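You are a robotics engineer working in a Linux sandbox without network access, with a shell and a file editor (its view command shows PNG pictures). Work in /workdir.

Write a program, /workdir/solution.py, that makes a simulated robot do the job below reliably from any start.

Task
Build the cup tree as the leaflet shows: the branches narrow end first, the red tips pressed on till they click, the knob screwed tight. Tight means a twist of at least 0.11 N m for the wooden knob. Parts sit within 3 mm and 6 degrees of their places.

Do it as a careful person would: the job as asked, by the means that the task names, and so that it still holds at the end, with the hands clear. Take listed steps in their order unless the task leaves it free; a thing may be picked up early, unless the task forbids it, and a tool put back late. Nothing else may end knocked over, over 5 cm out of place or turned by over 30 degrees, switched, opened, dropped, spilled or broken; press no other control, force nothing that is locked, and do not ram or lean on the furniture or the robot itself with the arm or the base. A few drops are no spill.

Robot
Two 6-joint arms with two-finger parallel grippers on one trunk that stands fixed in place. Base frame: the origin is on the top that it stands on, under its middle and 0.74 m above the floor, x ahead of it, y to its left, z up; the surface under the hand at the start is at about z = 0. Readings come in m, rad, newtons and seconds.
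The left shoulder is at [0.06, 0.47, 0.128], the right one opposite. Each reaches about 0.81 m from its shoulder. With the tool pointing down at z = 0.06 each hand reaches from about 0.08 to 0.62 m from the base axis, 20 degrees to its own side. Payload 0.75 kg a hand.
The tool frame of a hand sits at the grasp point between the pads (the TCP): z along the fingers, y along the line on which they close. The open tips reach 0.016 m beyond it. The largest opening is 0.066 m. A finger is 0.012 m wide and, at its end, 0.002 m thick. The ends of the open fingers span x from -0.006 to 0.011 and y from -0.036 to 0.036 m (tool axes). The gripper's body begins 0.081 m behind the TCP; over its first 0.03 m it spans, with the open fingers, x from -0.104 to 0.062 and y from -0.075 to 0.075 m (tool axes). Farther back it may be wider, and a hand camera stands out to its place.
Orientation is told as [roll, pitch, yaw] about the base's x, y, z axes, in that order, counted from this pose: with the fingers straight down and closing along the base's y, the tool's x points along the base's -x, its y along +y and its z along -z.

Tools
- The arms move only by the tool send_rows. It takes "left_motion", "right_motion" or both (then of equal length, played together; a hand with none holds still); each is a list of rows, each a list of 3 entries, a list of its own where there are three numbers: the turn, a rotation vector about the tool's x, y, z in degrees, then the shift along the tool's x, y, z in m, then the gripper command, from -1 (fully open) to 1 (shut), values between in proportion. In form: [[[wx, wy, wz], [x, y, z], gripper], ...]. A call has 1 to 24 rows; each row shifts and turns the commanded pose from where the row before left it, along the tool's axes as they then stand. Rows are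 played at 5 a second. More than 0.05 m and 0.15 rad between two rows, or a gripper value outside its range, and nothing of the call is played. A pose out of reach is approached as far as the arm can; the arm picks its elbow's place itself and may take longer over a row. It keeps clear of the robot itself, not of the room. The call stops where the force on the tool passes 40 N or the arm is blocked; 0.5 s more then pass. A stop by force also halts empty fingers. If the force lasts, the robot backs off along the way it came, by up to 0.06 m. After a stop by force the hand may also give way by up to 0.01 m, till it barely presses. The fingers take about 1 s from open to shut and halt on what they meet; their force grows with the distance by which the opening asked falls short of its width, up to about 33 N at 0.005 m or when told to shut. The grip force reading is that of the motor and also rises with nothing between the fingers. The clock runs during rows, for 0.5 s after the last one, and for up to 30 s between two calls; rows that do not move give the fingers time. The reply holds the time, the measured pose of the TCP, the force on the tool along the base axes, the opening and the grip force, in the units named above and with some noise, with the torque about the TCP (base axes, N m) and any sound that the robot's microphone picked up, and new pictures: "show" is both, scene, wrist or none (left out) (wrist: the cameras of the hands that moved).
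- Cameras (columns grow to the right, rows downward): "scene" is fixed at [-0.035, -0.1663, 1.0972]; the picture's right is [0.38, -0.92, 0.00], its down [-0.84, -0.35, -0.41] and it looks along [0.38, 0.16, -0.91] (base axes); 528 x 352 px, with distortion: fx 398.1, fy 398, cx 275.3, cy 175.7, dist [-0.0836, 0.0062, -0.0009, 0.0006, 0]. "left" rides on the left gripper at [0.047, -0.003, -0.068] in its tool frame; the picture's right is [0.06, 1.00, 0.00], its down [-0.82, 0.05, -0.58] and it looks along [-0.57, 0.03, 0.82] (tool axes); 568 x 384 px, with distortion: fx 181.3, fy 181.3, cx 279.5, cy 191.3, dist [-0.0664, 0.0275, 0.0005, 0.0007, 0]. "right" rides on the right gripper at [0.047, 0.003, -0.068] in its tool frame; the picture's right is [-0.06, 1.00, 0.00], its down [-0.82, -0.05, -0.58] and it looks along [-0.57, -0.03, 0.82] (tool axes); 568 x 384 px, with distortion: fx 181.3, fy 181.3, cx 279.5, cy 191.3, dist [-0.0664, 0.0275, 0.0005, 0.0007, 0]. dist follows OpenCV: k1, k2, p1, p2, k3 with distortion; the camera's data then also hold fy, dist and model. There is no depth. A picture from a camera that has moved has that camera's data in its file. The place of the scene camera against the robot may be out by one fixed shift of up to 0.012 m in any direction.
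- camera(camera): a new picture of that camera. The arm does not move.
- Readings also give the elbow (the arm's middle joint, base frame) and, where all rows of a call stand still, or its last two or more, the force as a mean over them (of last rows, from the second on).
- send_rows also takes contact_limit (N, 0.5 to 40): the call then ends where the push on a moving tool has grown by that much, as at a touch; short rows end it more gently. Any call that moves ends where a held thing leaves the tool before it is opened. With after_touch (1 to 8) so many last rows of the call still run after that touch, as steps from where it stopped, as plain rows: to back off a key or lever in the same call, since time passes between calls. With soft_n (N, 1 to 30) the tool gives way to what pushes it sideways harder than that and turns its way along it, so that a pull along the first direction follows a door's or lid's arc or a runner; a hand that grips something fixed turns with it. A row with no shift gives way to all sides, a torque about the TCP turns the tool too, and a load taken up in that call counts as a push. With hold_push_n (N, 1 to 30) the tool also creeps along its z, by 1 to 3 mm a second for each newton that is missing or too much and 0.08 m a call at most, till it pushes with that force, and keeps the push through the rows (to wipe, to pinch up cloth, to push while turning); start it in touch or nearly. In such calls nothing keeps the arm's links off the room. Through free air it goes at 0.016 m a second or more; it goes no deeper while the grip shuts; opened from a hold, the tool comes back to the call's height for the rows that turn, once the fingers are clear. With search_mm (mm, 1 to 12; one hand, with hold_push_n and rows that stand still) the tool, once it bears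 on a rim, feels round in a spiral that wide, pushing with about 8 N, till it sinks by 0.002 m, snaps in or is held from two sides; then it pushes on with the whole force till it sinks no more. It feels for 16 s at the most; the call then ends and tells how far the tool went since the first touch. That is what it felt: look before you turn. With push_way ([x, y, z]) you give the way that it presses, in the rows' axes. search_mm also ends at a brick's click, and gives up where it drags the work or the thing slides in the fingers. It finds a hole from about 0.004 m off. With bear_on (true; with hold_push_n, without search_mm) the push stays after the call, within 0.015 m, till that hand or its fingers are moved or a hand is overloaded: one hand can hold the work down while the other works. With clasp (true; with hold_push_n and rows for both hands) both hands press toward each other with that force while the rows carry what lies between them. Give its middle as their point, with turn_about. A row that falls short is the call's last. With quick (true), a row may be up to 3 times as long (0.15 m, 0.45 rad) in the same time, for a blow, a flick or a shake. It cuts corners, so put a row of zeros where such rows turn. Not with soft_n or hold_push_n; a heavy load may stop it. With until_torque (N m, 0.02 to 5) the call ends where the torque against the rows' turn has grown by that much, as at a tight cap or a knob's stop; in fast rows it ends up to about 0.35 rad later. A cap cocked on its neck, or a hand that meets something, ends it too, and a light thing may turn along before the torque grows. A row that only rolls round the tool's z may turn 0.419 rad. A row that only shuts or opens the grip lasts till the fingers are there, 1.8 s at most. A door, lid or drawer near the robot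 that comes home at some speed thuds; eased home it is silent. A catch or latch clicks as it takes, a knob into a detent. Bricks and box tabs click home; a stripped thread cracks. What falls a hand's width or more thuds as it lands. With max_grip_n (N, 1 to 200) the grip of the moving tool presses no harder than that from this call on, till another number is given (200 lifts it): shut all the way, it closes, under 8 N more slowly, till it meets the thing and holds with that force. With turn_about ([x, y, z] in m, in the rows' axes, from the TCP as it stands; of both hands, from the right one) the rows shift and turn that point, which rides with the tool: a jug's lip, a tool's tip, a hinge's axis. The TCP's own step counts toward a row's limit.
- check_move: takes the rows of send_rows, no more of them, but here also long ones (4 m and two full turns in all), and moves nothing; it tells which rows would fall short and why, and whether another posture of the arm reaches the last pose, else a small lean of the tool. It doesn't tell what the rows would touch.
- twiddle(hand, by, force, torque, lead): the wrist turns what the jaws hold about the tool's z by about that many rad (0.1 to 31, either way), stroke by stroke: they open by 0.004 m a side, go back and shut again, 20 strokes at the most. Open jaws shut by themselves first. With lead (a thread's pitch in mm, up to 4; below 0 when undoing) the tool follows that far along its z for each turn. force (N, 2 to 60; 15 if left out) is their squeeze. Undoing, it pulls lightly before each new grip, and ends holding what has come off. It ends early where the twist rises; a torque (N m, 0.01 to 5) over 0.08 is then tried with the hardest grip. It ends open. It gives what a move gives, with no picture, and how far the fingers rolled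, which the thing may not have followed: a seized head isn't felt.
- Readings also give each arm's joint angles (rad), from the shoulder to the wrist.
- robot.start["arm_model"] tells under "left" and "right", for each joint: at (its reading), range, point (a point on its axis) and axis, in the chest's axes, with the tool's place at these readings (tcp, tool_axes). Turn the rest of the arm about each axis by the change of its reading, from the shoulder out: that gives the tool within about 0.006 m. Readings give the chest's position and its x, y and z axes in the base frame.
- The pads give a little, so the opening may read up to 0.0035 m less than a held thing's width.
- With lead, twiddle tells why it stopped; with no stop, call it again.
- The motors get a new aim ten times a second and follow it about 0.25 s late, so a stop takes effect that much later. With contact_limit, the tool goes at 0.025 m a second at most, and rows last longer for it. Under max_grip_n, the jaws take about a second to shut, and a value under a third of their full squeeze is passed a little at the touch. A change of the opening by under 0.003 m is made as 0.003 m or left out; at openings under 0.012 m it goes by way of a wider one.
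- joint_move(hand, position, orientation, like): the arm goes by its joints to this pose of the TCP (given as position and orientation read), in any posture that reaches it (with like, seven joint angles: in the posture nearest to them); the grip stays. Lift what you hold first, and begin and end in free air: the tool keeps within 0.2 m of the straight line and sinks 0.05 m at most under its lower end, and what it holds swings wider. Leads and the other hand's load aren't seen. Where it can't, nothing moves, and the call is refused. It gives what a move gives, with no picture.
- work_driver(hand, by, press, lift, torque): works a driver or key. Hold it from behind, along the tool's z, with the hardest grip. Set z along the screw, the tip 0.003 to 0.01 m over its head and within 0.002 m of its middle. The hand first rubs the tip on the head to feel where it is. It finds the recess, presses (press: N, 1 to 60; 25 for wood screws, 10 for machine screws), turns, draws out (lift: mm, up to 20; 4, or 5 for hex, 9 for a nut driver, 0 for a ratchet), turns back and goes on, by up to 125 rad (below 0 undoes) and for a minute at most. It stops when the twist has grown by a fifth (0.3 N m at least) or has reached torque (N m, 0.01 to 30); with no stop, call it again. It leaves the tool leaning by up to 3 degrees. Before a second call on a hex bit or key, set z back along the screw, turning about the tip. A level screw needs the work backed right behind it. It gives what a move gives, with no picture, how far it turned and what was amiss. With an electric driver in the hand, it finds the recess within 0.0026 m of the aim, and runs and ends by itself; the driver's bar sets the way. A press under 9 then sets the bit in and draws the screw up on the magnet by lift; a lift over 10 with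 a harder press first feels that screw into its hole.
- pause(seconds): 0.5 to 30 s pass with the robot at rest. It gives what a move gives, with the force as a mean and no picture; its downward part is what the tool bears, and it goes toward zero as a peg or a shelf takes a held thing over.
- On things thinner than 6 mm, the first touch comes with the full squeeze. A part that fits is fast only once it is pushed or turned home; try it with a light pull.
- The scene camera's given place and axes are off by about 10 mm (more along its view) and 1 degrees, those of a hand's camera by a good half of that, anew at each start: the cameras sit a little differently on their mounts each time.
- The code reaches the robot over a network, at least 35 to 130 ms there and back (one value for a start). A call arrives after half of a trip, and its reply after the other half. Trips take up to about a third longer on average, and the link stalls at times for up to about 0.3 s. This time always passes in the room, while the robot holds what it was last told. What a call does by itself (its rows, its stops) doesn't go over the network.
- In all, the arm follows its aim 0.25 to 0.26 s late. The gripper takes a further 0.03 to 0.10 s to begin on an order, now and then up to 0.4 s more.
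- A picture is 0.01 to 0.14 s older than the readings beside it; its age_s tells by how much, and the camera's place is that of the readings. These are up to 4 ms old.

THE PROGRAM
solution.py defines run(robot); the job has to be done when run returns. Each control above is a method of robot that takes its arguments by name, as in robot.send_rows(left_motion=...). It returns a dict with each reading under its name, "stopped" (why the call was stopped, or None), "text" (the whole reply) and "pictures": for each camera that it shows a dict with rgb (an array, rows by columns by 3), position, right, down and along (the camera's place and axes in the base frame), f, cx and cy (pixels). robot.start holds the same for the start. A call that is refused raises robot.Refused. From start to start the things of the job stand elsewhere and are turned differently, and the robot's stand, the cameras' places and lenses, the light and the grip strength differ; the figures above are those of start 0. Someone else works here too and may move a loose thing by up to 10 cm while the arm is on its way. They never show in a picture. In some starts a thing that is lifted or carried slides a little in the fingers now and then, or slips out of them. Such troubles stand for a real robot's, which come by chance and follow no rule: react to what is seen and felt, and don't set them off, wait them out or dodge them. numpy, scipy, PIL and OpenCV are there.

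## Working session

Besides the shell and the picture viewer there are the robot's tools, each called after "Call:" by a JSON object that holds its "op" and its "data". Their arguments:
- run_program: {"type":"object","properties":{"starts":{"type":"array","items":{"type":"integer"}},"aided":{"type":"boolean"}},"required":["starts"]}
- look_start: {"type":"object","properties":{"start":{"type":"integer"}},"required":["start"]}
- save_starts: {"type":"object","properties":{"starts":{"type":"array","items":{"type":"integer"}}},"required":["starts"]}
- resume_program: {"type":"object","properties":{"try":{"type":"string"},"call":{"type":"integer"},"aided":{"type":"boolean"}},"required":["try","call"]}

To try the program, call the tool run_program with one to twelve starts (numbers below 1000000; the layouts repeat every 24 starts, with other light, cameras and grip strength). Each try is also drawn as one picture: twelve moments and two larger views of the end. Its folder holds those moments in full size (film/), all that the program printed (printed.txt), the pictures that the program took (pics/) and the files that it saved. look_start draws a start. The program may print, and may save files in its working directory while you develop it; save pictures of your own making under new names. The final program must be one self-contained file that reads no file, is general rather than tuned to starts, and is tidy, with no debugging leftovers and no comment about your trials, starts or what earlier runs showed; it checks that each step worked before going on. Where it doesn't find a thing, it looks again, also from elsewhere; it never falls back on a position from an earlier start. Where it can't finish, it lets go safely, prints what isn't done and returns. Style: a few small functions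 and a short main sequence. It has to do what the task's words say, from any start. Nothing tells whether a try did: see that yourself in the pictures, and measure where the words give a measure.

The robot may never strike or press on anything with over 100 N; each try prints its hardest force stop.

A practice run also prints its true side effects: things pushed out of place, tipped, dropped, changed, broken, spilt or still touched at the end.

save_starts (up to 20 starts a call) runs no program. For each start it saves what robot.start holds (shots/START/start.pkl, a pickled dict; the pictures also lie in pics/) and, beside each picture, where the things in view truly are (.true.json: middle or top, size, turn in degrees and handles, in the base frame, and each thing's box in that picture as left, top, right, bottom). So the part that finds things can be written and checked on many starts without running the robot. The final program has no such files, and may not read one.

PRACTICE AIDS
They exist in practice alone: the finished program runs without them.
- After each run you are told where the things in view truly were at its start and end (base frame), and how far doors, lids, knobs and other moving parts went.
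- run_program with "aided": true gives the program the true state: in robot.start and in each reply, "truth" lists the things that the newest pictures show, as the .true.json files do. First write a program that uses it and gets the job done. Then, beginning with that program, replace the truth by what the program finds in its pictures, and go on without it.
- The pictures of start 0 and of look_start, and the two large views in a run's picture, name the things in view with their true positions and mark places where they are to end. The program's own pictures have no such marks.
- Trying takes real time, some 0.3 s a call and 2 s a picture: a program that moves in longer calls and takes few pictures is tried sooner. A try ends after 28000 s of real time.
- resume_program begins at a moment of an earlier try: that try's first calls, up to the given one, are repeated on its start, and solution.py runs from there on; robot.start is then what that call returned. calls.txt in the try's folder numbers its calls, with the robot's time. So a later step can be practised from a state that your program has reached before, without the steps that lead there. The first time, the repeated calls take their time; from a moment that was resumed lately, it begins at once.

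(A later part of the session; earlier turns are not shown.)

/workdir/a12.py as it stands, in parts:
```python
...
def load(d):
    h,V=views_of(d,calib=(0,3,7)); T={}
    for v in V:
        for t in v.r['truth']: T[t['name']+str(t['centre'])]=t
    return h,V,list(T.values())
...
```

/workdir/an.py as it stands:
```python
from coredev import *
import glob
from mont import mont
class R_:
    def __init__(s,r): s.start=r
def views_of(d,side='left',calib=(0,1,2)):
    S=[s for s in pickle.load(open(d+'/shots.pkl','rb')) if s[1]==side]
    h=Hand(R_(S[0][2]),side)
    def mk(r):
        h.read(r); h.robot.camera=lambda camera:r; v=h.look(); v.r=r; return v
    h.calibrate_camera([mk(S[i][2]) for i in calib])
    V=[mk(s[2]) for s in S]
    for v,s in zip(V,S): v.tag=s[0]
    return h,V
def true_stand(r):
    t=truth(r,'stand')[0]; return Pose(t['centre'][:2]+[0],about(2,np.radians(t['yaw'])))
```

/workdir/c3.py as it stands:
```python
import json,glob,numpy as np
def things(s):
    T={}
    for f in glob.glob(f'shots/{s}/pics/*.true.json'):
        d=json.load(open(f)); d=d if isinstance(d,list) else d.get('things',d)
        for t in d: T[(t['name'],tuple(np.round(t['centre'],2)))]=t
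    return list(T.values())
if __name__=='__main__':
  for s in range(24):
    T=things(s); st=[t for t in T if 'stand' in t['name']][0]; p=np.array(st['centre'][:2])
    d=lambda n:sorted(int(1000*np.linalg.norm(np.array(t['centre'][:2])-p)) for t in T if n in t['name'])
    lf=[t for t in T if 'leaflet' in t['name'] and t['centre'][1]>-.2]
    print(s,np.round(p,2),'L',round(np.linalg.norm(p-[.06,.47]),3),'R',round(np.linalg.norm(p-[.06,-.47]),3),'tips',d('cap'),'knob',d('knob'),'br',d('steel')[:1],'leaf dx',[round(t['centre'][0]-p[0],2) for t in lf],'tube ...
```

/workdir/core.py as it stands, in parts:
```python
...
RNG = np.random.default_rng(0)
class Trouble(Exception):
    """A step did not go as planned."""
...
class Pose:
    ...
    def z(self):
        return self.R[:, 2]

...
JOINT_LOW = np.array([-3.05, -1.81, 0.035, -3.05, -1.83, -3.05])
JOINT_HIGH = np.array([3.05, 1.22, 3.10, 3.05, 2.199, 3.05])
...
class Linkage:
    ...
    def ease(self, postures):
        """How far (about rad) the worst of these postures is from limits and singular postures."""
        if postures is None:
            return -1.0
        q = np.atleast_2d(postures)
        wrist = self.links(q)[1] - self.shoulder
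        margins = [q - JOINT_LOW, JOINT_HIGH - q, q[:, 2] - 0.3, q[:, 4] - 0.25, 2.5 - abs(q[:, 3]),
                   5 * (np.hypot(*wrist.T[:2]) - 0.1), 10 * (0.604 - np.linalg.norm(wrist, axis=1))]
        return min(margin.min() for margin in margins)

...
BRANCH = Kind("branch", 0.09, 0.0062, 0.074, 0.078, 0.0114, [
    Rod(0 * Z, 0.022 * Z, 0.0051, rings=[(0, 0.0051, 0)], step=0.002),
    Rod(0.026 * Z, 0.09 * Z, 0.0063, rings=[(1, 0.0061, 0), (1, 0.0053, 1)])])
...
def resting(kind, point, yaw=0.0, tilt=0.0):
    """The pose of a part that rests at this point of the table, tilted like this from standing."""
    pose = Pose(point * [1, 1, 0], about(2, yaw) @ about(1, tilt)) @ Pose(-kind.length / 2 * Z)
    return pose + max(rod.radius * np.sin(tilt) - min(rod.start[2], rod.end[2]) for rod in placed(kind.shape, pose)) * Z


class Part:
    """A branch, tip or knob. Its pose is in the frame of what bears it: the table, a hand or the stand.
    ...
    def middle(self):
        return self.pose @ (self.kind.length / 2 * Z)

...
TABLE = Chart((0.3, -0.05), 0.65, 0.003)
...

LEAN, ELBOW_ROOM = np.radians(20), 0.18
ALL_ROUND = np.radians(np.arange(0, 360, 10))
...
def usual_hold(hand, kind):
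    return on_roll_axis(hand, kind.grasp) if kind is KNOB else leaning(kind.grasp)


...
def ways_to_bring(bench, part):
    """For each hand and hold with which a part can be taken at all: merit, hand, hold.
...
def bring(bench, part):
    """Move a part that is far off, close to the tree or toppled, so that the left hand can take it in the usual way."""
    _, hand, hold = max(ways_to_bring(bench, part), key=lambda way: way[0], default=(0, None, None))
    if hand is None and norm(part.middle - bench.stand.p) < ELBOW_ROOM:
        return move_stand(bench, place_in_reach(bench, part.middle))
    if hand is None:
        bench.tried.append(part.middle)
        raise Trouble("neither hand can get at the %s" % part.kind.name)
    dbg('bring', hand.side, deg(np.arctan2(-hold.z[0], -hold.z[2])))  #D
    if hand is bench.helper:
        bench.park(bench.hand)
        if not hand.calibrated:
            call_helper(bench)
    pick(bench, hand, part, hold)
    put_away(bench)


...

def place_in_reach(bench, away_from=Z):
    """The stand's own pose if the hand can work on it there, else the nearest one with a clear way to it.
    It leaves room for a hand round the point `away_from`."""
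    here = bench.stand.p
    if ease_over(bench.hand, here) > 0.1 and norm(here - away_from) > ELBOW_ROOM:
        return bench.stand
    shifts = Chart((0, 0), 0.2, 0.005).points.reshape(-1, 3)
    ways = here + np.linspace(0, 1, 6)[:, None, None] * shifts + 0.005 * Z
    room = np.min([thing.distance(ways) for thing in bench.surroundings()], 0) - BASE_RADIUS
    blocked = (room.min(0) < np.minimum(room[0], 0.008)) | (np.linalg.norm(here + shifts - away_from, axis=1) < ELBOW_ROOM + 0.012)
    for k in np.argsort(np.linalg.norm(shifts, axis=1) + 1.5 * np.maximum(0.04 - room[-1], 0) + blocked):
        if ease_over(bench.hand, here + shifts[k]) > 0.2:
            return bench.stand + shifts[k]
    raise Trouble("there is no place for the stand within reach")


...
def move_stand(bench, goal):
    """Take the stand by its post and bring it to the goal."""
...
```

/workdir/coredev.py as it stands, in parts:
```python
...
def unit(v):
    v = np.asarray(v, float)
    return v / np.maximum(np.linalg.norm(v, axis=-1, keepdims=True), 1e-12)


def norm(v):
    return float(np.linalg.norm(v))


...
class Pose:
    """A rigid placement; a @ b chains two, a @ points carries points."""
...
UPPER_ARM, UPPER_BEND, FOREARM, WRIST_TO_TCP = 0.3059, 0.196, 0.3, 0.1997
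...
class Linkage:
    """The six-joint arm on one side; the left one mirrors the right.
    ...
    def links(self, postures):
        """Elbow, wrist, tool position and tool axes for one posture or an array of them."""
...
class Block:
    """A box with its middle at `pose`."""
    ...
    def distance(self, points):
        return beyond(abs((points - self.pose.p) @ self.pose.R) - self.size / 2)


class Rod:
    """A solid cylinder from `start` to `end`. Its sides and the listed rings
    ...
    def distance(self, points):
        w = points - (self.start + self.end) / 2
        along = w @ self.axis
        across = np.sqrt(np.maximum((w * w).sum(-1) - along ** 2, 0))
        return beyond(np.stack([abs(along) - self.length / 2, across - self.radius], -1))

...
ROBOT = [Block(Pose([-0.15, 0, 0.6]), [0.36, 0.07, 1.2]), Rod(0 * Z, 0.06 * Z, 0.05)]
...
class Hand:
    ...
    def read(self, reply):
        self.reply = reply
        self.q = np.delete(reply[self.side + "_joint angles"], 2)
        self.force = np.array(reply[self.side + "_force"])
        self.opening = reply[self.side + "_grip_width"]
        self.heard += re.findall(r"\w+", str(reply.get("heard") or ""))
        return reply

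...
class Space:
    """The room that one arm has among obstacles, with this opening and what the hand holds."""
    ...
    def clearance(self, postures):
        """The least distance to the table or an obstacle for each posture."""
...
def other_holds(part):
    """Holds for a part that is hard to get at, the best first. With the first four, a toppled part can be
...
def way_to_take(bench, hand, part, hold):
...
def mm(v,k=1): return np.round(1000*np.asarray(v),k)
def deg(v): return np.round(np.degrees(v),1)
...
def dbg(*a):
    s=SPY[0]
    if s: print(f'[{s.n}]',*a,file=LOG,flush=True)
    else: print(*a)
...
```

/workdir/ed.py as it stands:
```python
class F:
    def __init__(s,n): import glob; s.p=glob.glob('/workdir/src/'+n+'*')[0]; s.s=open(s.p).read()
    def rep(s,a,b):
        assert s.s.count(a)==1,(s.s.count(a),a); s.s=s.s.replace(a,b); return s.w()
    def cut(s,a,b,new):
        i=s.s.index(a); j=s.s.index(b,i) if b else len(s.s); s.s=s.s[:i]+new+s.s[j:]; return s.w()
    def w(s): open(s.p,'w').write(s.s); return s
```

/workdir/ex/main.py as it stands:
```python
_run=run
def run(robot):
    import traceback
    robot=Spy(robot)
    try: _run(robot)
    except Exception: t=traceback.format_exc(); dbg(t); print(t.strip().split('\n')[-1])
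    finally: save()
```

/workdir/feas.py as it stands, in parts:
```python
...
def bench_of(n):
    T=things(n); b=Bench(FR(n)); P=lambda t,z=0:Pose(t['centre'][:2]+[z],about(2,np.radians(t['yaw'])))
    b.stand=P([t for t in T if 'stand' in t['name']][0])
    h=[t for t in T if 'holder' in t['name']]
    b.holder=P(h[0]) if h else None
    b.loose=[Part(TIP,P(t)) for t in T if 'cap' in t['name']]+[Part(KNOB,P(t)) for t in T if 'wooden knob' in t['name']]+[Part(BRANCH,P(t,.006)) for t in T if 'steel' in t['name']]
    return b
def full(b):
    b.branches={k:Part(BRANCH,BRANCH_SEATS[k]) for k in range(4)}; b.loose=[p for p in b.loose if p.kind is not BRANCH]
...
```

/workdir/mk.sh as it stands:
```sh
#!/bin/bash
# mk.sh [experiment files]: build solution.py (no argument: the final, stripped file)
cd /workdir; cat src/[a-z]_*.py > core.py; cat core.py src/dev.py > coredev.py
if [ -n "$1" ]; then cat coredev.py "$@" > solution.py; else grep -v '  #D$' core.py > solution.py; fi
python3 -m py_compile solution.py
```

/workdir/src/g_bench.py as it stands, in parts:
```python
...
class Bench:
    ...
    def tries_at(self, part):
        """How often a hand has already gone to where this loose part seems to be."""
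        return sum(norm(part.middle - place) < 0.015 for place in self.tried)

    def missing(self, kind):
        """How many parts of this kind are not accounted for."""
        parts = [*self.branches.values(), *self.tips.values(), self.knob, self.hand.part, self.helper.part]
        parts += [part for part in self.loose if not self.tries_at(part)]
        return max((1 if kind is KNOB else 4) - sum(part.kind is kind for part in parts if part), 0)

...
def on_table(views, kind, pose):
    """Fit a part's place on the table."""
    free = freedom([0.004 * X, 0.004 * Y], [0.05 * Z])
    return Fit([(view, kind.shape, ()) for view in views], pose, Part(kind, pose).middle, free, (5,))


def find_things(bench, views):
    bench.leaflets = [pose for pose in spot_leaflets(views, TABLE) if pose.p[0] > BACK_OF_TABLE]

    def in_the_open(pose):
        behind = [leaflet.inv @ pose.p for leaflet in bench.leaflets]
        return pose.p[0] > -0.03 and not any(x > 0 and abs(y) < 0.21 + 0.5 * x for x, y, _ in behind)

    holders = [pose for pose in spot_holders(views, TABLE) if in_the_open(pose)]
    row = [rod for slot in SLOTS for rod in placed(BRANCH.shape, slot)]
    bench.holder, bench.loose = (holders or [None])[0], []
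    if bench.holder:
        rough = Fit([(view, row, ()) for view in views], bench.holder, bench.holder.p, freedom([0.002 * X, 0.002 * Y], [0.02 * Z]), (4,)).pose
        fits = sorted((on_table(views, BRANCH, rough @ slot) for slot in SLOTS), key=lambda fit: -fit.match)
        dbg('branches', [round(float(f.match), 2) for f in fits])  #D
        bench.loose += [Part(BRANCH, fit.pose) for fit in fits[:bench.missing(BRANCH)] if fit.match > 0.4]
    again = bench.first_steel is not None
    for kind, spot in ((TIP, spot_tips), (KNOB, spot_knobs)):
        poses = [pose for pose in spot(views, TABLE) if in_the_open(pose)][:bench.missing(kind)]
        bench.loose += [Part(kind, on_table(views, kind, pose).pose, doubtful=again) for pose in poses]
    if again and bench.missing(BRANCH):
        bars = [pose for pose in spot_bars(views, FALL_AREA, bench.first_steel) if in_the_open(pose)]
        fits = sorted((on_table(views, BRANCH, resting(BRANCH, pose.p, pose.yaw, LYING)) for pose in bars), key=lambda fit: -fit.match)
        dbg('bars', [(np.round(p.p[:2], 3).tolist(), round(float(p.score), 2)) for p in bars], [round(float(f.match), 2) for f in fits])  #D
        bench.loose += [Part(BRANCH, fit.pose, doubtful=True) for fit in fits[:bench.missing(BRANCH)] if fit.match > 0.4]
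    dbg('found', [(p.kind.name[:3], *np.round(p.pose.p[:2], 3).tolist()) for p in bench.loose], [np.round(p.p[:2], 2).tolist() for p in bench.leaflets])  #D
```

```bash
cd /workdir && grep -e NOTE -e Trouble -e "\] bring" -e "\] rests" runs/050_start10/dbg.txt | cut -c1-230 | head -10; echo; grep -B1 -e "was stopped" runs/050_start15/dbg.txt runs/050_start22/dbg.txt -h| grep NOTE | cut -c1-230; grep -B4 "at 54 N" runs/050_start7/dbg.txt | cut -c1-150; grep -h -e "\] bring" -e "would meet" runs/041_start111/dbg.txt | cut -c1-100; python3 - <<'E'
import pickle,numpy as np
from coredev import *
for d in ('050_start10','050_start15','050_start22'):
    M=pickle.load(open(f'runs/{d}/moves.pkl','rb')); n=0
    for s,t,aim,q,f,ok,k in M:
        if not ok and 'until_torque' not in k and n<4:
            n+=1; L=Linkage(s); e,w,p,R=L.links(q); print(d,round(t),s[0],'q',np.round(q,2),'tcp',mm(p,0),'z',np.round(R[:,2],2),'x',np.round(R[:,0],2),'wr',mm(w,0),'clear',mm(Space(L,ROBOT,.036).clearance(q)))
E
```

```text
[108]    NOTE send_rows ['heard: thud']
[110] Trouble: the branch slipped out of the fingers
[198] rests [332.7   1.6   6.3] -61.7 90.0
[198] bring right 90.0
[267] rests [115.1 -45.2   6.3] -2.6 90.0
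[267] bring left 54.0
[398] Trouble: the branch is not where it was
[431]    NOTE send_rows ["left hand out of reach, approached as far as the arm can: row 8 (row 8: the arm would meet the robot's body; short by 0.003 m and 0.122 rad)"]
[431] Trouble: the left arm was stopped on its way
[464]    NOTE send_rows ["left hand out of reach, approached as far as the arm can: row 14 (row 14: the arm would meet the robot's body; short by 0.001 m and 0.087 rad)"]

[410]    NOTE send_rows ["right hand out of reach, approached as far as the arm can: row 3 (row 3: the arm would meet the robot's body; short by 0.009 m and 0.0 rad)"]
[781]    NOTE send_rows ["right hand out of reach, approached as far as the arm can: row 3 (row 3: the arm would meet the robot's body; short by 0.007 m and 0.0 rad)"]
[835]    NOTE send_rows ["right hand out of reach, approached as far as the arm can: row 3 (row 3: the arm would meet the robot's body; short by 0.01 m and 0.0 rad)"]
[987]    NOTE send_rows ["left hand out of reach, approached as far as the arm can: row 14 (row 14: the arm would meet the robot's body; short by 0.006 m and 0.14 rad)"]
[704] bring left 54.0
[709] see red tip 0.75 73 [-0.1  6.  -0.4]
[711] see red tip 0.69 64 [ 0.3 -0.2 -1.5]
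[719]   feed 2.0 2.1  [-1.1 -0.1 -1.5]
[720]    NOTE send_rows ['stopped in row 3 (left hand): the force on the tool passed its limit at 54 N (the readings are from after the stop); the com
[328] bring left 35.0
[413] bring right 20.0
[510] bring right 20.0
050_start10 752 l q [ 1.4  -0.42  2.5   0.07  1.39 -2.12] tcp [ 68. 339.  92.] z [-0.12  0.3  -0.95] x [ 0.92 -0.31 -0.22] wr [ 93. 279. 281.] clear [37.2]
050_start10 820 l q [ 1.48 -0.45  2.49  0.01  1.4   1.31] tcp [ 71. 337.  97.] z [-0.04  0.29 -0.96] x [-0.99  0.15  0.08] wr [ 78. 280. 288.] clear [37.7]
050_start10 876 l q [ 0.54 -0.27  2.55  0.49  1.4  -2.36] tcp [114. 330.  84.] z [-0.61 -0.17 -0.77] x [ 0.68  0.38 -0.62] wr [236. 364. 238.] clear [33.3]
050_start10 944 l q [ 2.07 -0.2   2.45 -0.38  1.47  2.63] tcp [ 62. 320.  88.] z [ 0.56  0.27 -0.78] x [-0.72 -0.3  -0.62] wr [-51. 266. 244.] clear [47.4]
050_start15 687 r q [1.36 0.21 2.08 1.03 0.48 1.63] tcp [ 76. -15.  58.] z [-0.28  0.58 -0.76] x [-0.33  0.69  0.64] wr [ 133. -131.  211.] clear [-0.8]
050_start15 1312 r q [ 1.25  0.3   2.08  1.42  0.73 -2.09] tcp [ 76. -10.  58.] z [-0.48  0.63 -0.61] x [ 0.36 -0.49 -0.79] wr [ 173. -136.  179.] clear [2.1]
050_start15 1432 r q [1.37 0.24 2.01 0.82 0.55 1.82] tcp [ 77. -13.  56.] z [-0.28  0.51 -0.81] x [-0.37  0.72  0.58] wr [ 133. -115.  218.] clear [0.1]
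050_start22 1820 l q [ 1.7   0.21  2.27 -0.06  1.77 -1.28] tcp [ 54. 344.  83.] z [ 0.17  0.88 -0.44] x [ 0.96 -0.04  0.29] wr [ 20. 168. 171.] clear [36.6]
```

```bash
cd /workdir && cat > f2.py <<'E'
import pickle,glob,numpy as np
from coredev import *
def feats(s,Q):
    L=Linkage(s); e,w,p,R=L.links(np.atleast_2d(Q)); S=Space(L,[],.05).spheres
    c=p[:,None]+S[:,:3]@R.transpose(0,2,1)
    d=(e-L.shoulder)[:,None]; t=np.clip(((c-L.shoulder)*d).sum(-1)/UPPER_ARM**2,0,1)
    up=(np.linalg.norm(c-L.shoulder-t[...,None]*d,axis=-1)-S[:,3]).min(1)
    base=(Rod(L.shoulder*[1,1,0],L.shoulder*[1,1,0]+.16*Z,0.0001).distance(c)-S[:,3]).min(1)
    pole=(np.min([t.distance(c) for t in ROBOT[:2]],0)-S[:,3]).min(1)
    return np.c_[up,base,pole]
A=[]
for d in sorted(glob.glob('runs/04[0-9]*')+glob.glob('runs/050*')):
    try: M=pickle.load(open(d+'/moves.pkl','rb'))
    except Exception: continue
    body="meet the robot" in open(d+'/dbg.txt').read()
    for s in('left','right'):
        Q=[m[3] for m in M if m[0]==s and m[5]]
        if Q and not any(k in d for k in('044','045','049','050')): A.append(feats(s,np.array(Q)).min(0))
    if body:
        print(d[5:],[mm(feats(m[0],m[3])[0],0).tolist() for m in M if not m[5] and not m[6].get('until_torque') and feats(m[0],m[3])[0].min()<.13][:7])
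A=np.array(A); print(mm(np.sort(A,0)[:14].T,0))
E
python3 f2.py; cat > f3.py <<'E'
from feas import *
b=bench_of(15); b.leaflets=[Pose([0.49,0.25,0])]; full(b)
p=min(b.loose,key=lambda p:norm(p.middle-[.075,0,0]))
for grow in (0,.006,.012):
    C.ROBOT[0]=Block(Pose([-0.15,0,0.6]),[0.36+2*grow,0.07+2*grow,1.2]); C.ROBOT[1]=Rod(0*Z,(0.06+grow)*Z,.05+grow)
    print(grow,[[ (lambda w: w and round(float(w.merit),1))(way_to_take(b,h,p,H)) for H in other_holds(p)] for h in (b.hand,b.helper)])
E
python3 f3.py
```

```text
043_start8 [[100.0, 95.0, 396.0], [97.0, 93.0, 397.0]]
048_start149 []
049_start15 [[238.0, 280.0, -8.0], [245.0, 310.0, -4.0]]
050_start10 [[90.0, 86.0, 194.0], [93.0, 91.0, 196.0], [89.0, 89.0, 251.0], [101.0, 104.0, 169.0], [87.0, 78.0, 163.0], [90.0, 85.0, 211.0], [93.0, 95.0, 263.0]]
050_start15 [[233.0, 274.0, -6.0], [233.0, 301.0, -2.0], [239.0, 285.0, -5.0]]
050_start22 [[100.0, 98.0, 81.0]]
[[ 76.  81.  84.  84.  85.  86.  86.  88.  91.  92.  96. 100. 111. 118.]
 [ 61.  74.  75.  75.  77.  78.  79.  81.  86.  90.  91.  92. 104. 109.]
 [-12.  -2.  -2.  -1.   3.   3.   6.   6.   7.  10.  10.  11.  11.  12.]]
0 [[None, None, None, None, 0.3], [None, None, None, 1.7, 1.8]]
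0.006 [[None, None, None, None, None], [None, None, None, None, None]]
0.012 [[None, None, None, None, None], [None, None, None, None, None]]
```

```bash
cd /workdir && cat >> f3.py <<'E'
s=b.stand
for far in (0.03,0.06,0.1):
  b.stand=s+far*unit((s.p-p.middle)*[1,1,0])
  for grow in (0,.01):
    C.ROBOT[0]=Block(Pose([-0.15,0,0.6]),[0.36+2*grow,0.07+2*grow,1.2]); C.ROBOT[1]=Rod(0*Z,(0.06+grow)*Z,.05+grow)
    print('stand away',far,grow,[[ (lambda w: w and round(float(w.merit),1))(way_to_take(b,h,p,H)) for H in other_holds(p)] for h in (b.hand,b.helper)])
E
python3 f3.py | tail -6; grep -h -A3 -e "\] bring" runs/041_start111/dbg.txt | grep -e bring -e reached -e "see red"| cut -c1-100; grep -h -e "\] bring" -e "\] reached" -e "\] rests" runs/050_start15/dbg.txt | sed -e 's/  */ /g' | cut -c1-70 | awk '{printf "%s | ", $0} END {print ""}' | cut -c1-1500; cat > f2.py <<'E'
import pickle,glob,numpy as np
from coredev import *
def feats(s,Q):
    L=Linkage(s); e,w,p,R=L.links(np.atleast_2d(Q))
    c=p[:,None]+np.linspace(0,1,8)[:,None]*(w-p)[:,None]
    base=(Rod(L.shoulder*[1,1,0],L.shoulder*[1,1,0]+.13*Z,0.0001).distance(c)).min(1)
    pole=(Rod(0*Z,Z,0.0001).distance(c)).min(1)
    return np.c_[base,pole]
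A=[]
for d in sorted(glob.glob('runs/04[0-9]*')+glob.glob('runs/050*')):
    try: M=pickle.load(open(d+'/moves.pkl','rb'))
    except Exception: continue
    body="meet the robot" in open(d+'/dbg.txt').read()
    for s in('left','right'):
        Q=[m[3] for m in M if m[0]==s and m[5]]
        if Q and not body: A.append(feats(s,np.array(Q)).min(0))
    if body:
        print(d[5:],[mm(feats(m[0],m[3])[0],0).tolist() for m in M if not m[5] and not m[6].get('until_torque') and feats(m[0],m[3])[0].min()<.2][:7])
A=np.array(A); print(mm(np.sort(A,0)[:14].T,0))
E
python3 f2.py
```

```text
stand away 0.03 0 [[None, 1.6, 2.2, None, 2.3], [None, 1.6, 2.2, 2.0, 2.2]]
stand away 0.03 0.01 [[None, None, None, None, 1.5], [None, None, None, 1.0, 1.4]]
stand away 0.06 0 [[None, 1.9, 2.2, 2.2, 2.6], [None, 1.9, 2.2, 2.3, 2.5]]
stand away 0.06 0.01 [[None, None, 1.3, 1.6, 2.1], [None, None, 1.3, 2.0, 2.1]]
stand away 0.1 0 [[None, 1.9, 2.2, 2.4, 2.6], [None, 1.9, 2.2, 2.3, 2.5]]
stand away 0.1 0.01 [[None, None, 1.3, 2.1, 2.3], [None, None, 1.3, 2.0, 2.2]]
[328] bring left 35.0
[332] see red tip 0.83 66 [-2.5  0.2 -1.9]
[334] see red tip 0.82 66 [ 0.1  0.  -0.9]
[413] bring right 20.0
[436] see red tip 0.82 66 [ 1.5  2.2 -1.8]
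[510] bring right 20.0
[32] reached [0.1 0.1 0.3] spin 340.0 3.05 | [77] reached [0.1 0.2 0.2] spin 340.0 3.05 | [116] reached [ 0.1 0.1 -0.5] spin 350.0 3.04 | [172] reached [ 0.5 -0.1 0.6] spin 350.0 3.03 | [209] rests [311.5 186.4 6.3] 57.0 90.0 | [209] bring left 54.0 | [222] reached [1. 0.4 3.1] spin 0.0 2.11 | [278] reached [-0.1 0.1 0.4] spin 340.0 3.04 | [316] rests [ 154.1 -129.5 9.5] 98.7 0.0 | [329] reached [0.3 0.3 0.5] spin 180.0 2.64 | [378] rests [451.8 163. 9.1] 158.8 90.0 | [386] rests [ 75.1 -12.2 9.1] -153.5 90.0 | [386] bring right -180.0 | [458] rests [452.2 163.1 9.1] 160.5 90.0 | [467] rests [359.8 -8. 9.5] 92.3 0.0 | [467] bring right 35.0 | [475] reached [-0.7 0. -0.2] spin 0.0 2.41 | [502] rests [ 91.5 -71.8 9.5] -168.5 0.0 | [511] reached [-0.2 0. -0.4] spin 20.0 1.74 | [561] rests [341.2 -88.2 9.5] 116.4 0.0 | [561] bring right 20.0 | [574] reached [1.3 0.1 1.7] spin 300.0 2.64 | [596] bring left 54.0 | [611] reached [ 2. -1. 3.2] spin 0.0 1.17 | [639] rests [392.3 371.9 9.5] 128.9 0.0 | [650] reached [ 0.1 -0. 0.6] spin 180.0 2.45 | [715] rests [ 93.5 -77.5 9.5] 118.1 0.0 | [724] reached [-0.7 0.2 0.1] spin 90.0 2.09 | [773] rests [ 77.4 -11.8 9.1] -52.6 90.0 | [773] bring right -37.0 | [829] rests [ 76.9 -10.3 9.5] 168.6 180.0 | [829] bring right 144.0 | [883] rests [ 75. -12.9 9.1] -126.9 90.0 | [897] bring right -180.0 | [913] reached [-0.6 1.4 0.6] spin 240.0 1.29 | [941] rests [ 240. -101.9 9.5] 104.2 0.0 | [952] reached [0.2 0.1 0.3] spin 190.0 2.62 | [1004] rests
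043_start8 [[179.0, 479.0], [176.0, 479.0]]
048_start149 []
049_start15 [[370.0, 72.0], [396.0, 76.0]]
050_start10 [[132.0, 294.0], [133.0, 290.0], [150.0, 349.0], [150.0, 271.0], [149.0, 298.0], [147.0, 341.0], [152.0, 356.0]]
050_start15 [[356.0, 77.0], [356.0, 77.0], [373.0, 78.0]]
050_start22 [[126.0, 169.0]]
[[148. 156. 157. 157. 158. 160. 162. 164. 164. 172. 172. 174. 175. 175.]
 [ 77.  95.  97.  99. 106. 107. 107. 108. 108. 108. 108. 109. 111. 111.]]
```

```bash
cd /workdir && grep -B1 -e "rests \[ *7[5-7]" runs/050_start15/dbg.txt runs/049_start15/dbg.txt -h | grep inspect | sed -e 's/  */ /g'; python3 - <<'E'
from ed import F
a=F('a_')
a.rep('''        """How far (about rad) the worst of these postures is from limits and singular postures."""''','''        """How far (about rad) the worst of these postures is from limits and singular postures, and from
        where the robot stops its tool to keep clear of itself."""''')
a.rep('''        wrist = self.links(q)[1] - self.shoulder
        margins = [q - JOINT_LOW, JOINT_HIGH - q, q[:, 2] - 0.3, q[:, 4] - 0.25, 2.5 - abs(q[:, 3]),
                   5 * (np.hypot(*wrist.T[:2]) - 0.1), 10 * (0.604 - np.linalg.norm(wrist, axis=1))]
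''','''        _, wrist, tool, _ = self.links(q)
        wrist_out, tool_out, from_pole = np.linalg.norm([wrist - self.shoulder, tool - self.shoulder, tool] * (X + Y), axis=2)
        margins = [q - JOINT_LOW, JOINT_HIGH - q, q[:, 2] - 0.3, q[:, 4] - 0.25, 2.5 - abs(q[:, 3]),
                   5 * (wrist_out - 0.1), 10 * (tool_out - 0.152), 20 * (from_pole - 0.075),
                   10 * (0.604 - np.linalg.norm(wrist - self.shoulder, axis=1))]
''')
i=F('i_')
i.rep('''def place_in_reach(bench, away_from=Z):
    """The stand's own pose if the hand can work on it there, else the nearest one with a clear way to it.
    It leaves room for a hand round the point `away_from`."""''','''def place_in_reach(bench, point=Z, apart=0.0):
    """The stand's own pose if the hand can work on it there, else the nearest one with a clear way to it.
    It is at least this far apart from the point."""''')
i.rep("norm(here - away_from) > ELBOW_ROOM:","norm(here - point) > apart:")
i.rep("(np.linalg.norm(here + shifts - away_from, axis=1) < ELBOW_ROOM + 0.012)","(np.linalg.norm(here + shifts - point, axis=1) < apart)")
h=F('h_')
h.rep("LEAN, ELBOW_ROOM = np.radians(20), 0.18","LEAN, ELBOW_ROOM = np.radians(20), 0.23")
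h.rep('''    if hand is None and norm(part.middle - bench.stand.p) < ELBOW_ROOM:
        return move_stand(bench, place_in_reach(bench, part.middle))
''','''    apart = norm(part.middle - bench.stand.p)
    if hand is None and apart < ELBOW_ROOM:
        return move_stand(bench, place_in_reach(bench, part.middle, max(apart + 0.05, 0.19)))
''')
g=F('g_')
g.rep('''    bench.holder, bench.loose = (holders or [None])[0], []
''','''    known = [part.pose.p for part in bench.loose if part.standing and not part.doubtful and not bench.tries_at(part)]
    bench.holder, bench.loose = (holders or [None])[0], []
''')
g.rep('''        poses = [pose for pose in spot(views, TABLE) if in_the_open(pose)][:bench.missing(kind)]
        bench.loose += [Part(kind, on_table(views, kind, pose).pose, doubtful=again) for pose in poses]
''','''        poses = [on_table(views, kind, pose).pose for pose in spot(views, TABLE) if in_the_open(pose)]
        for pose in poses[:bench.missing(kind)]:
            bench.loose.append(Part(kind, pose, doubtful=again and all(norm(pose.p - place) > 0.007 for place in known)))
''')
E
./mk.sh ex/main.py; python3 f3.py; sed -n '/^def survey/,/^def call_helper/p' src/g_bench.py | grep -n find_things
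```

```text
[386] inspect red tip 4 [87. 85. 60. 83. 73. 70. 72. 71. 73. 93. 72. 83. 76. 77.]
[773] inspect red tip 4 [90. 89. 75. 62. 72. 75. 85. 84. 85. 84. 88. 87. 92. 93.]
[829] inspect red tip 4 [105. 105. 68. 81. 71. 79. 80. 87. 77. 92. 80. 91. 83. 90.]
[883] inspect red tip 4 [107. 109. 87. 83. 75. 93. 78. 80. 98. 109. 110. 109. 91. 76.]
[521] inspect red tip 3 [79. 82. 61. 67. 66. 76. 73. 61. 65. 76. 82. 85. 78. 66.]
[762] inspect red tip 4 [106. 108. 77. 87. 88. 93. 95. 100. 100. 109. 113. 109. 101. 100.]
[871] inspect red tip 4 [92. 77. 61. 53. 58. 57. 64. 53. 65. 63. 75. 60. 59. 47.]
[980] inspect red tip 4 [91. 76. 61. 58. 60. 55. 67. 70. 73. 71. 66. 59. 67. 61.]
0 [[None, None, None, None, 0.3], [None, None, None, 0.7, 1.0]]
0.006 [[None, None, None, None, None], [None, None, None, None, None]]
0.012 [[None, None, None, None, None], [None, None, None, None, None]]
stand away 0.03 0 [[None, None, 1.5, None, 1.6], [None, None, 1.4, 1.0, 1.5]]
stand away 0.03 0.01 [[None, None, None, None, 0.8], [None, None, None, 0.0, 0.7]]
stand away 0.06 0 [[None, None, 1.5, 1.2, 1.9], [None, None, 1.4, 1.4, 1.8]]
stand away 0.06 0.01 [[None, None, 0.6, 0.7, 1.5], [None, None, 0.6, 1.1, 1.4]]
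stand away 0.1 0 [[None, None, 1.5, 1.4, 1.9], [None, None, 1.5, 1.4, 1.8]]
stand away 0.1 0.01 [[None, None, 0.6, 1.1, 1.6], [None, None, 0.6, 1.1, 1.6]]
13:    find_things(bench, views)
17:        find_things(bench, views)
```

```bash
cd /workdir && python3 - <<'E'
from ed import F
h=F('h_')
h.cut("def ways_to_bring(","    dbg('bring'",'''def ways_to_bring(bench, part):
    """For each hand and hold with which a part can be taken at all: rating, merit of the way, hand, hold.
    After setbacks the ratings vary, so that a way that failed isn't taken each time."""
    for hand, (rank, hold) in itertools.product((bench.hand, bench.helper), enumerate(other_holds(part))):
        way = way_to_take(bench, hand, part, hold)
        if way:
            drawbacks = 0.5 * min(rank, 6) + 0.4 * (hand is bench.helper)
            yield way.merit - drawbacks + 0.2 * bench.setbacks * RNG.normal(), way.merit, hand, hold


def bring(bench, part):
    """Move a part that is far off, hemmed in or toppled, so that the left hand can take it in the usual way.
    If the stand is in the way, move that first."""
    ways, apart = list(ways_to_bring(bench, part)), norm(part.middle - bench.stand.p)
    if apart < ELBOW_ROOM and all(merit < 1.2 for _, merit, _, _ in ways):
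        aside = place_in_reach(bench, part.middle, max(apart + 0.05, 0.19))
        if norm(aside.p - part.middle) > apart + 0.03:
            return move_stand(bench, aside)
    if not ways:
        bench.tried.append(part.middle)
        raise Trouble("neither hand can get at the %s" % part.kind.name)
    _, _, hand, hold = max(ways, key=lambda way: way[0])
''')
h.rep('''    evidence = np.array([[fit.count * (fit.match - 0.4) for fit in row] for row in fits]).reshape(-1, len(rests))
''','''    expected = [1 + 0.12 * (resting(kind, part.middle, *rest).z @ part.pose.z > 0.9) for rest in rests]
    evidence = np.array([[fit.count * (fit.match - 0.4) for fit in row] for row in fits]).reshape(-1, len(rests)) * expected
''')
h.rep('''to learn where and how it rests."""''','''to learn where and how it rests.
    In a close call it is taken to rest as was expected."""''')
E
./mk.sh ex/main.py; cat > f4.py <<'E'
from feas import *
C.dbg=lambda *a:None
# every layout: can each loose part be had, with the stand where the job puts it?
for n in range(24):
    b=bench_of(n); lf=[t for t in things(n) if 'leaflet' in t['name'] and t['centre'][1]>-.1]
    b.leaflets=[Pose([t['centre'][0]-.07,t['centre'][1],0]) for t in lf] or [Pose([.49,.22,0])]
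    b.stand=place_in_reach(b); out=[]
    for p in [p for p in b.loose if p.kind is BRANCH]:
        w=way_to_take(b,b.hand,p,usual_hold(b.hand,p.kind)); out.append('B%.1f'%w.merit if w else 'B-')
    full(b)
    for p in b.loose:
        w=way_to_take(b,b.hand,p,usual_hold(b.hand,p.kind))
        if w and w.merit>=.6: out.append('%s%.1f'%(p.kind.name[0],w.merit)); continue
        W=list(ways_to_bring(b,p)); 
        if W: r,m,h,H=max(W,key=lambda w:w[0]); out.append('%s(%s%d %.1f)'%(p.kind.name[0],h.side[0],deg(np.arctan2(-H.z[0],-H.z[2])),m))
        else: out.append('%s(NONE %.2f %.2f)'%(p.kind.name[0],*p.middle[:2]))
    print(n,' '.join(out))
E
python3 f4.py
```

```text
0 B3.0 B3.0 B3.0 B3.1 r2.4 r2.4 r2.4 r2.4 k3.0
1 B3.0 B2.9 B3.0 B3.0 r2.6 r(l35 2.3) r2.6 r2.5 k(r20 3.0)
2 B3.1 B3.0 B3.1 B3.0 r2.4 r0.7 r(l50 1.9) r2.5 k(r20 2.9)
3 B2.9 B3.0 B3.1 B3.1 r2.5 r2.5 r(r20 2.6) r(r20 2.6) k(r20 3.1)
4 B3.0 B3.0 B3.1 B3.0 r2.3 r(l35 2.0) r2.4 r(r20 2.6) k1.7
5 B2.7 B2.9 B3.0 B3.0 r2.6 r(l35 2.2) r2.4 r2.5 k(l35 2.9)
6 B3.1 B3.0 B3.1 B3.0 r2.5 r(r35 2.3) r2.6 r2.1 k(r20 2.9)
7 B3.1 B3.0 B3.0 B3.1 r2.6 r(l35 2.3) r(r20 2.6) r(r35 2.5) k(NONE 0.49 0.05)
8 B2.8 B2.9 B3.0 B3.0 r(r20 2.6) r2.2 r(NONE 0.49 0.14) r2.4 k(l35 2.7)
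9 B3.0 B3.0 B3.0 B3.0 r(r20 2.6) r2.6 r2.6 r2.4 k2.8
10 B2.8 B3.0 B3.0 B3.1 r2.5 r2.6 r2.6 r2.5 k(r20 3.0)
11 B3.1 B3.0 B3.0 B3.0 r(r20 2.5) r2.5 r2.5 r2.4 k(r20 3.0)
12 B3.1 B3.0 B3.0 B3.1 r2.6 r2.6 r(NONE 0.52 0.27) r2.4 k(l35 2.8)
13 B3.0 B3.0 B3.0 B3.0 r(l35 1.5) r(r20 2.6) r2.6 r2.6 k3.1
14 B3.0 B3.1 B3.0 B3.1 r(l50 2.3) r(l35 2.3) r2.5 r(r20 2.6) k(l35 2.7)
15 B3.0 B3.1 B3.0 B3.0 r(r50 0.7) r(r20 2.6) r2.6 r(l35 2.2) k(r20 3.0)
16 B2.9 B3.0 B3.0 B3.0 r2.6 r2.4 r2.4 r2.6 k3.1
17 B1.9 B2.8 B3.0 B3.0 r(l-35 1.9) r(l35 2.3) r2.6 r(r20 2.1) k2.2
18 B2.9 B3.0 B3.1 B3.0 r2.5 r2.6 r2.4 r2.4 k(l35 2.6)
19 B2.6 B2.8 B3.0 B3.0 r2.5 r(l35 2.2) r(l35 2.2) r2.6 k3.1
20 B3.1 B3.0 B3.1 B3.0 r(l35 2.3) r2.5 r1.3 r(r35 2.4) k(r20 3.0)
21 B2.7 B2.9 B3.0 B3.0 r2.6 r2.6 r1.4 r(r20 2.6) k(l20 2.9)
22 B2.2 B2.9 B3.1 B3.0 r2.6 r(l35 2.3) r(l35 2.3) r2.4 k(r35 2.9)
23 B3.0 B3.1 B3.0 B3.0 r(NONE 0.50 0.08) r2.4 r(r20 2.5) r2.6 k(l20 3.1)
```

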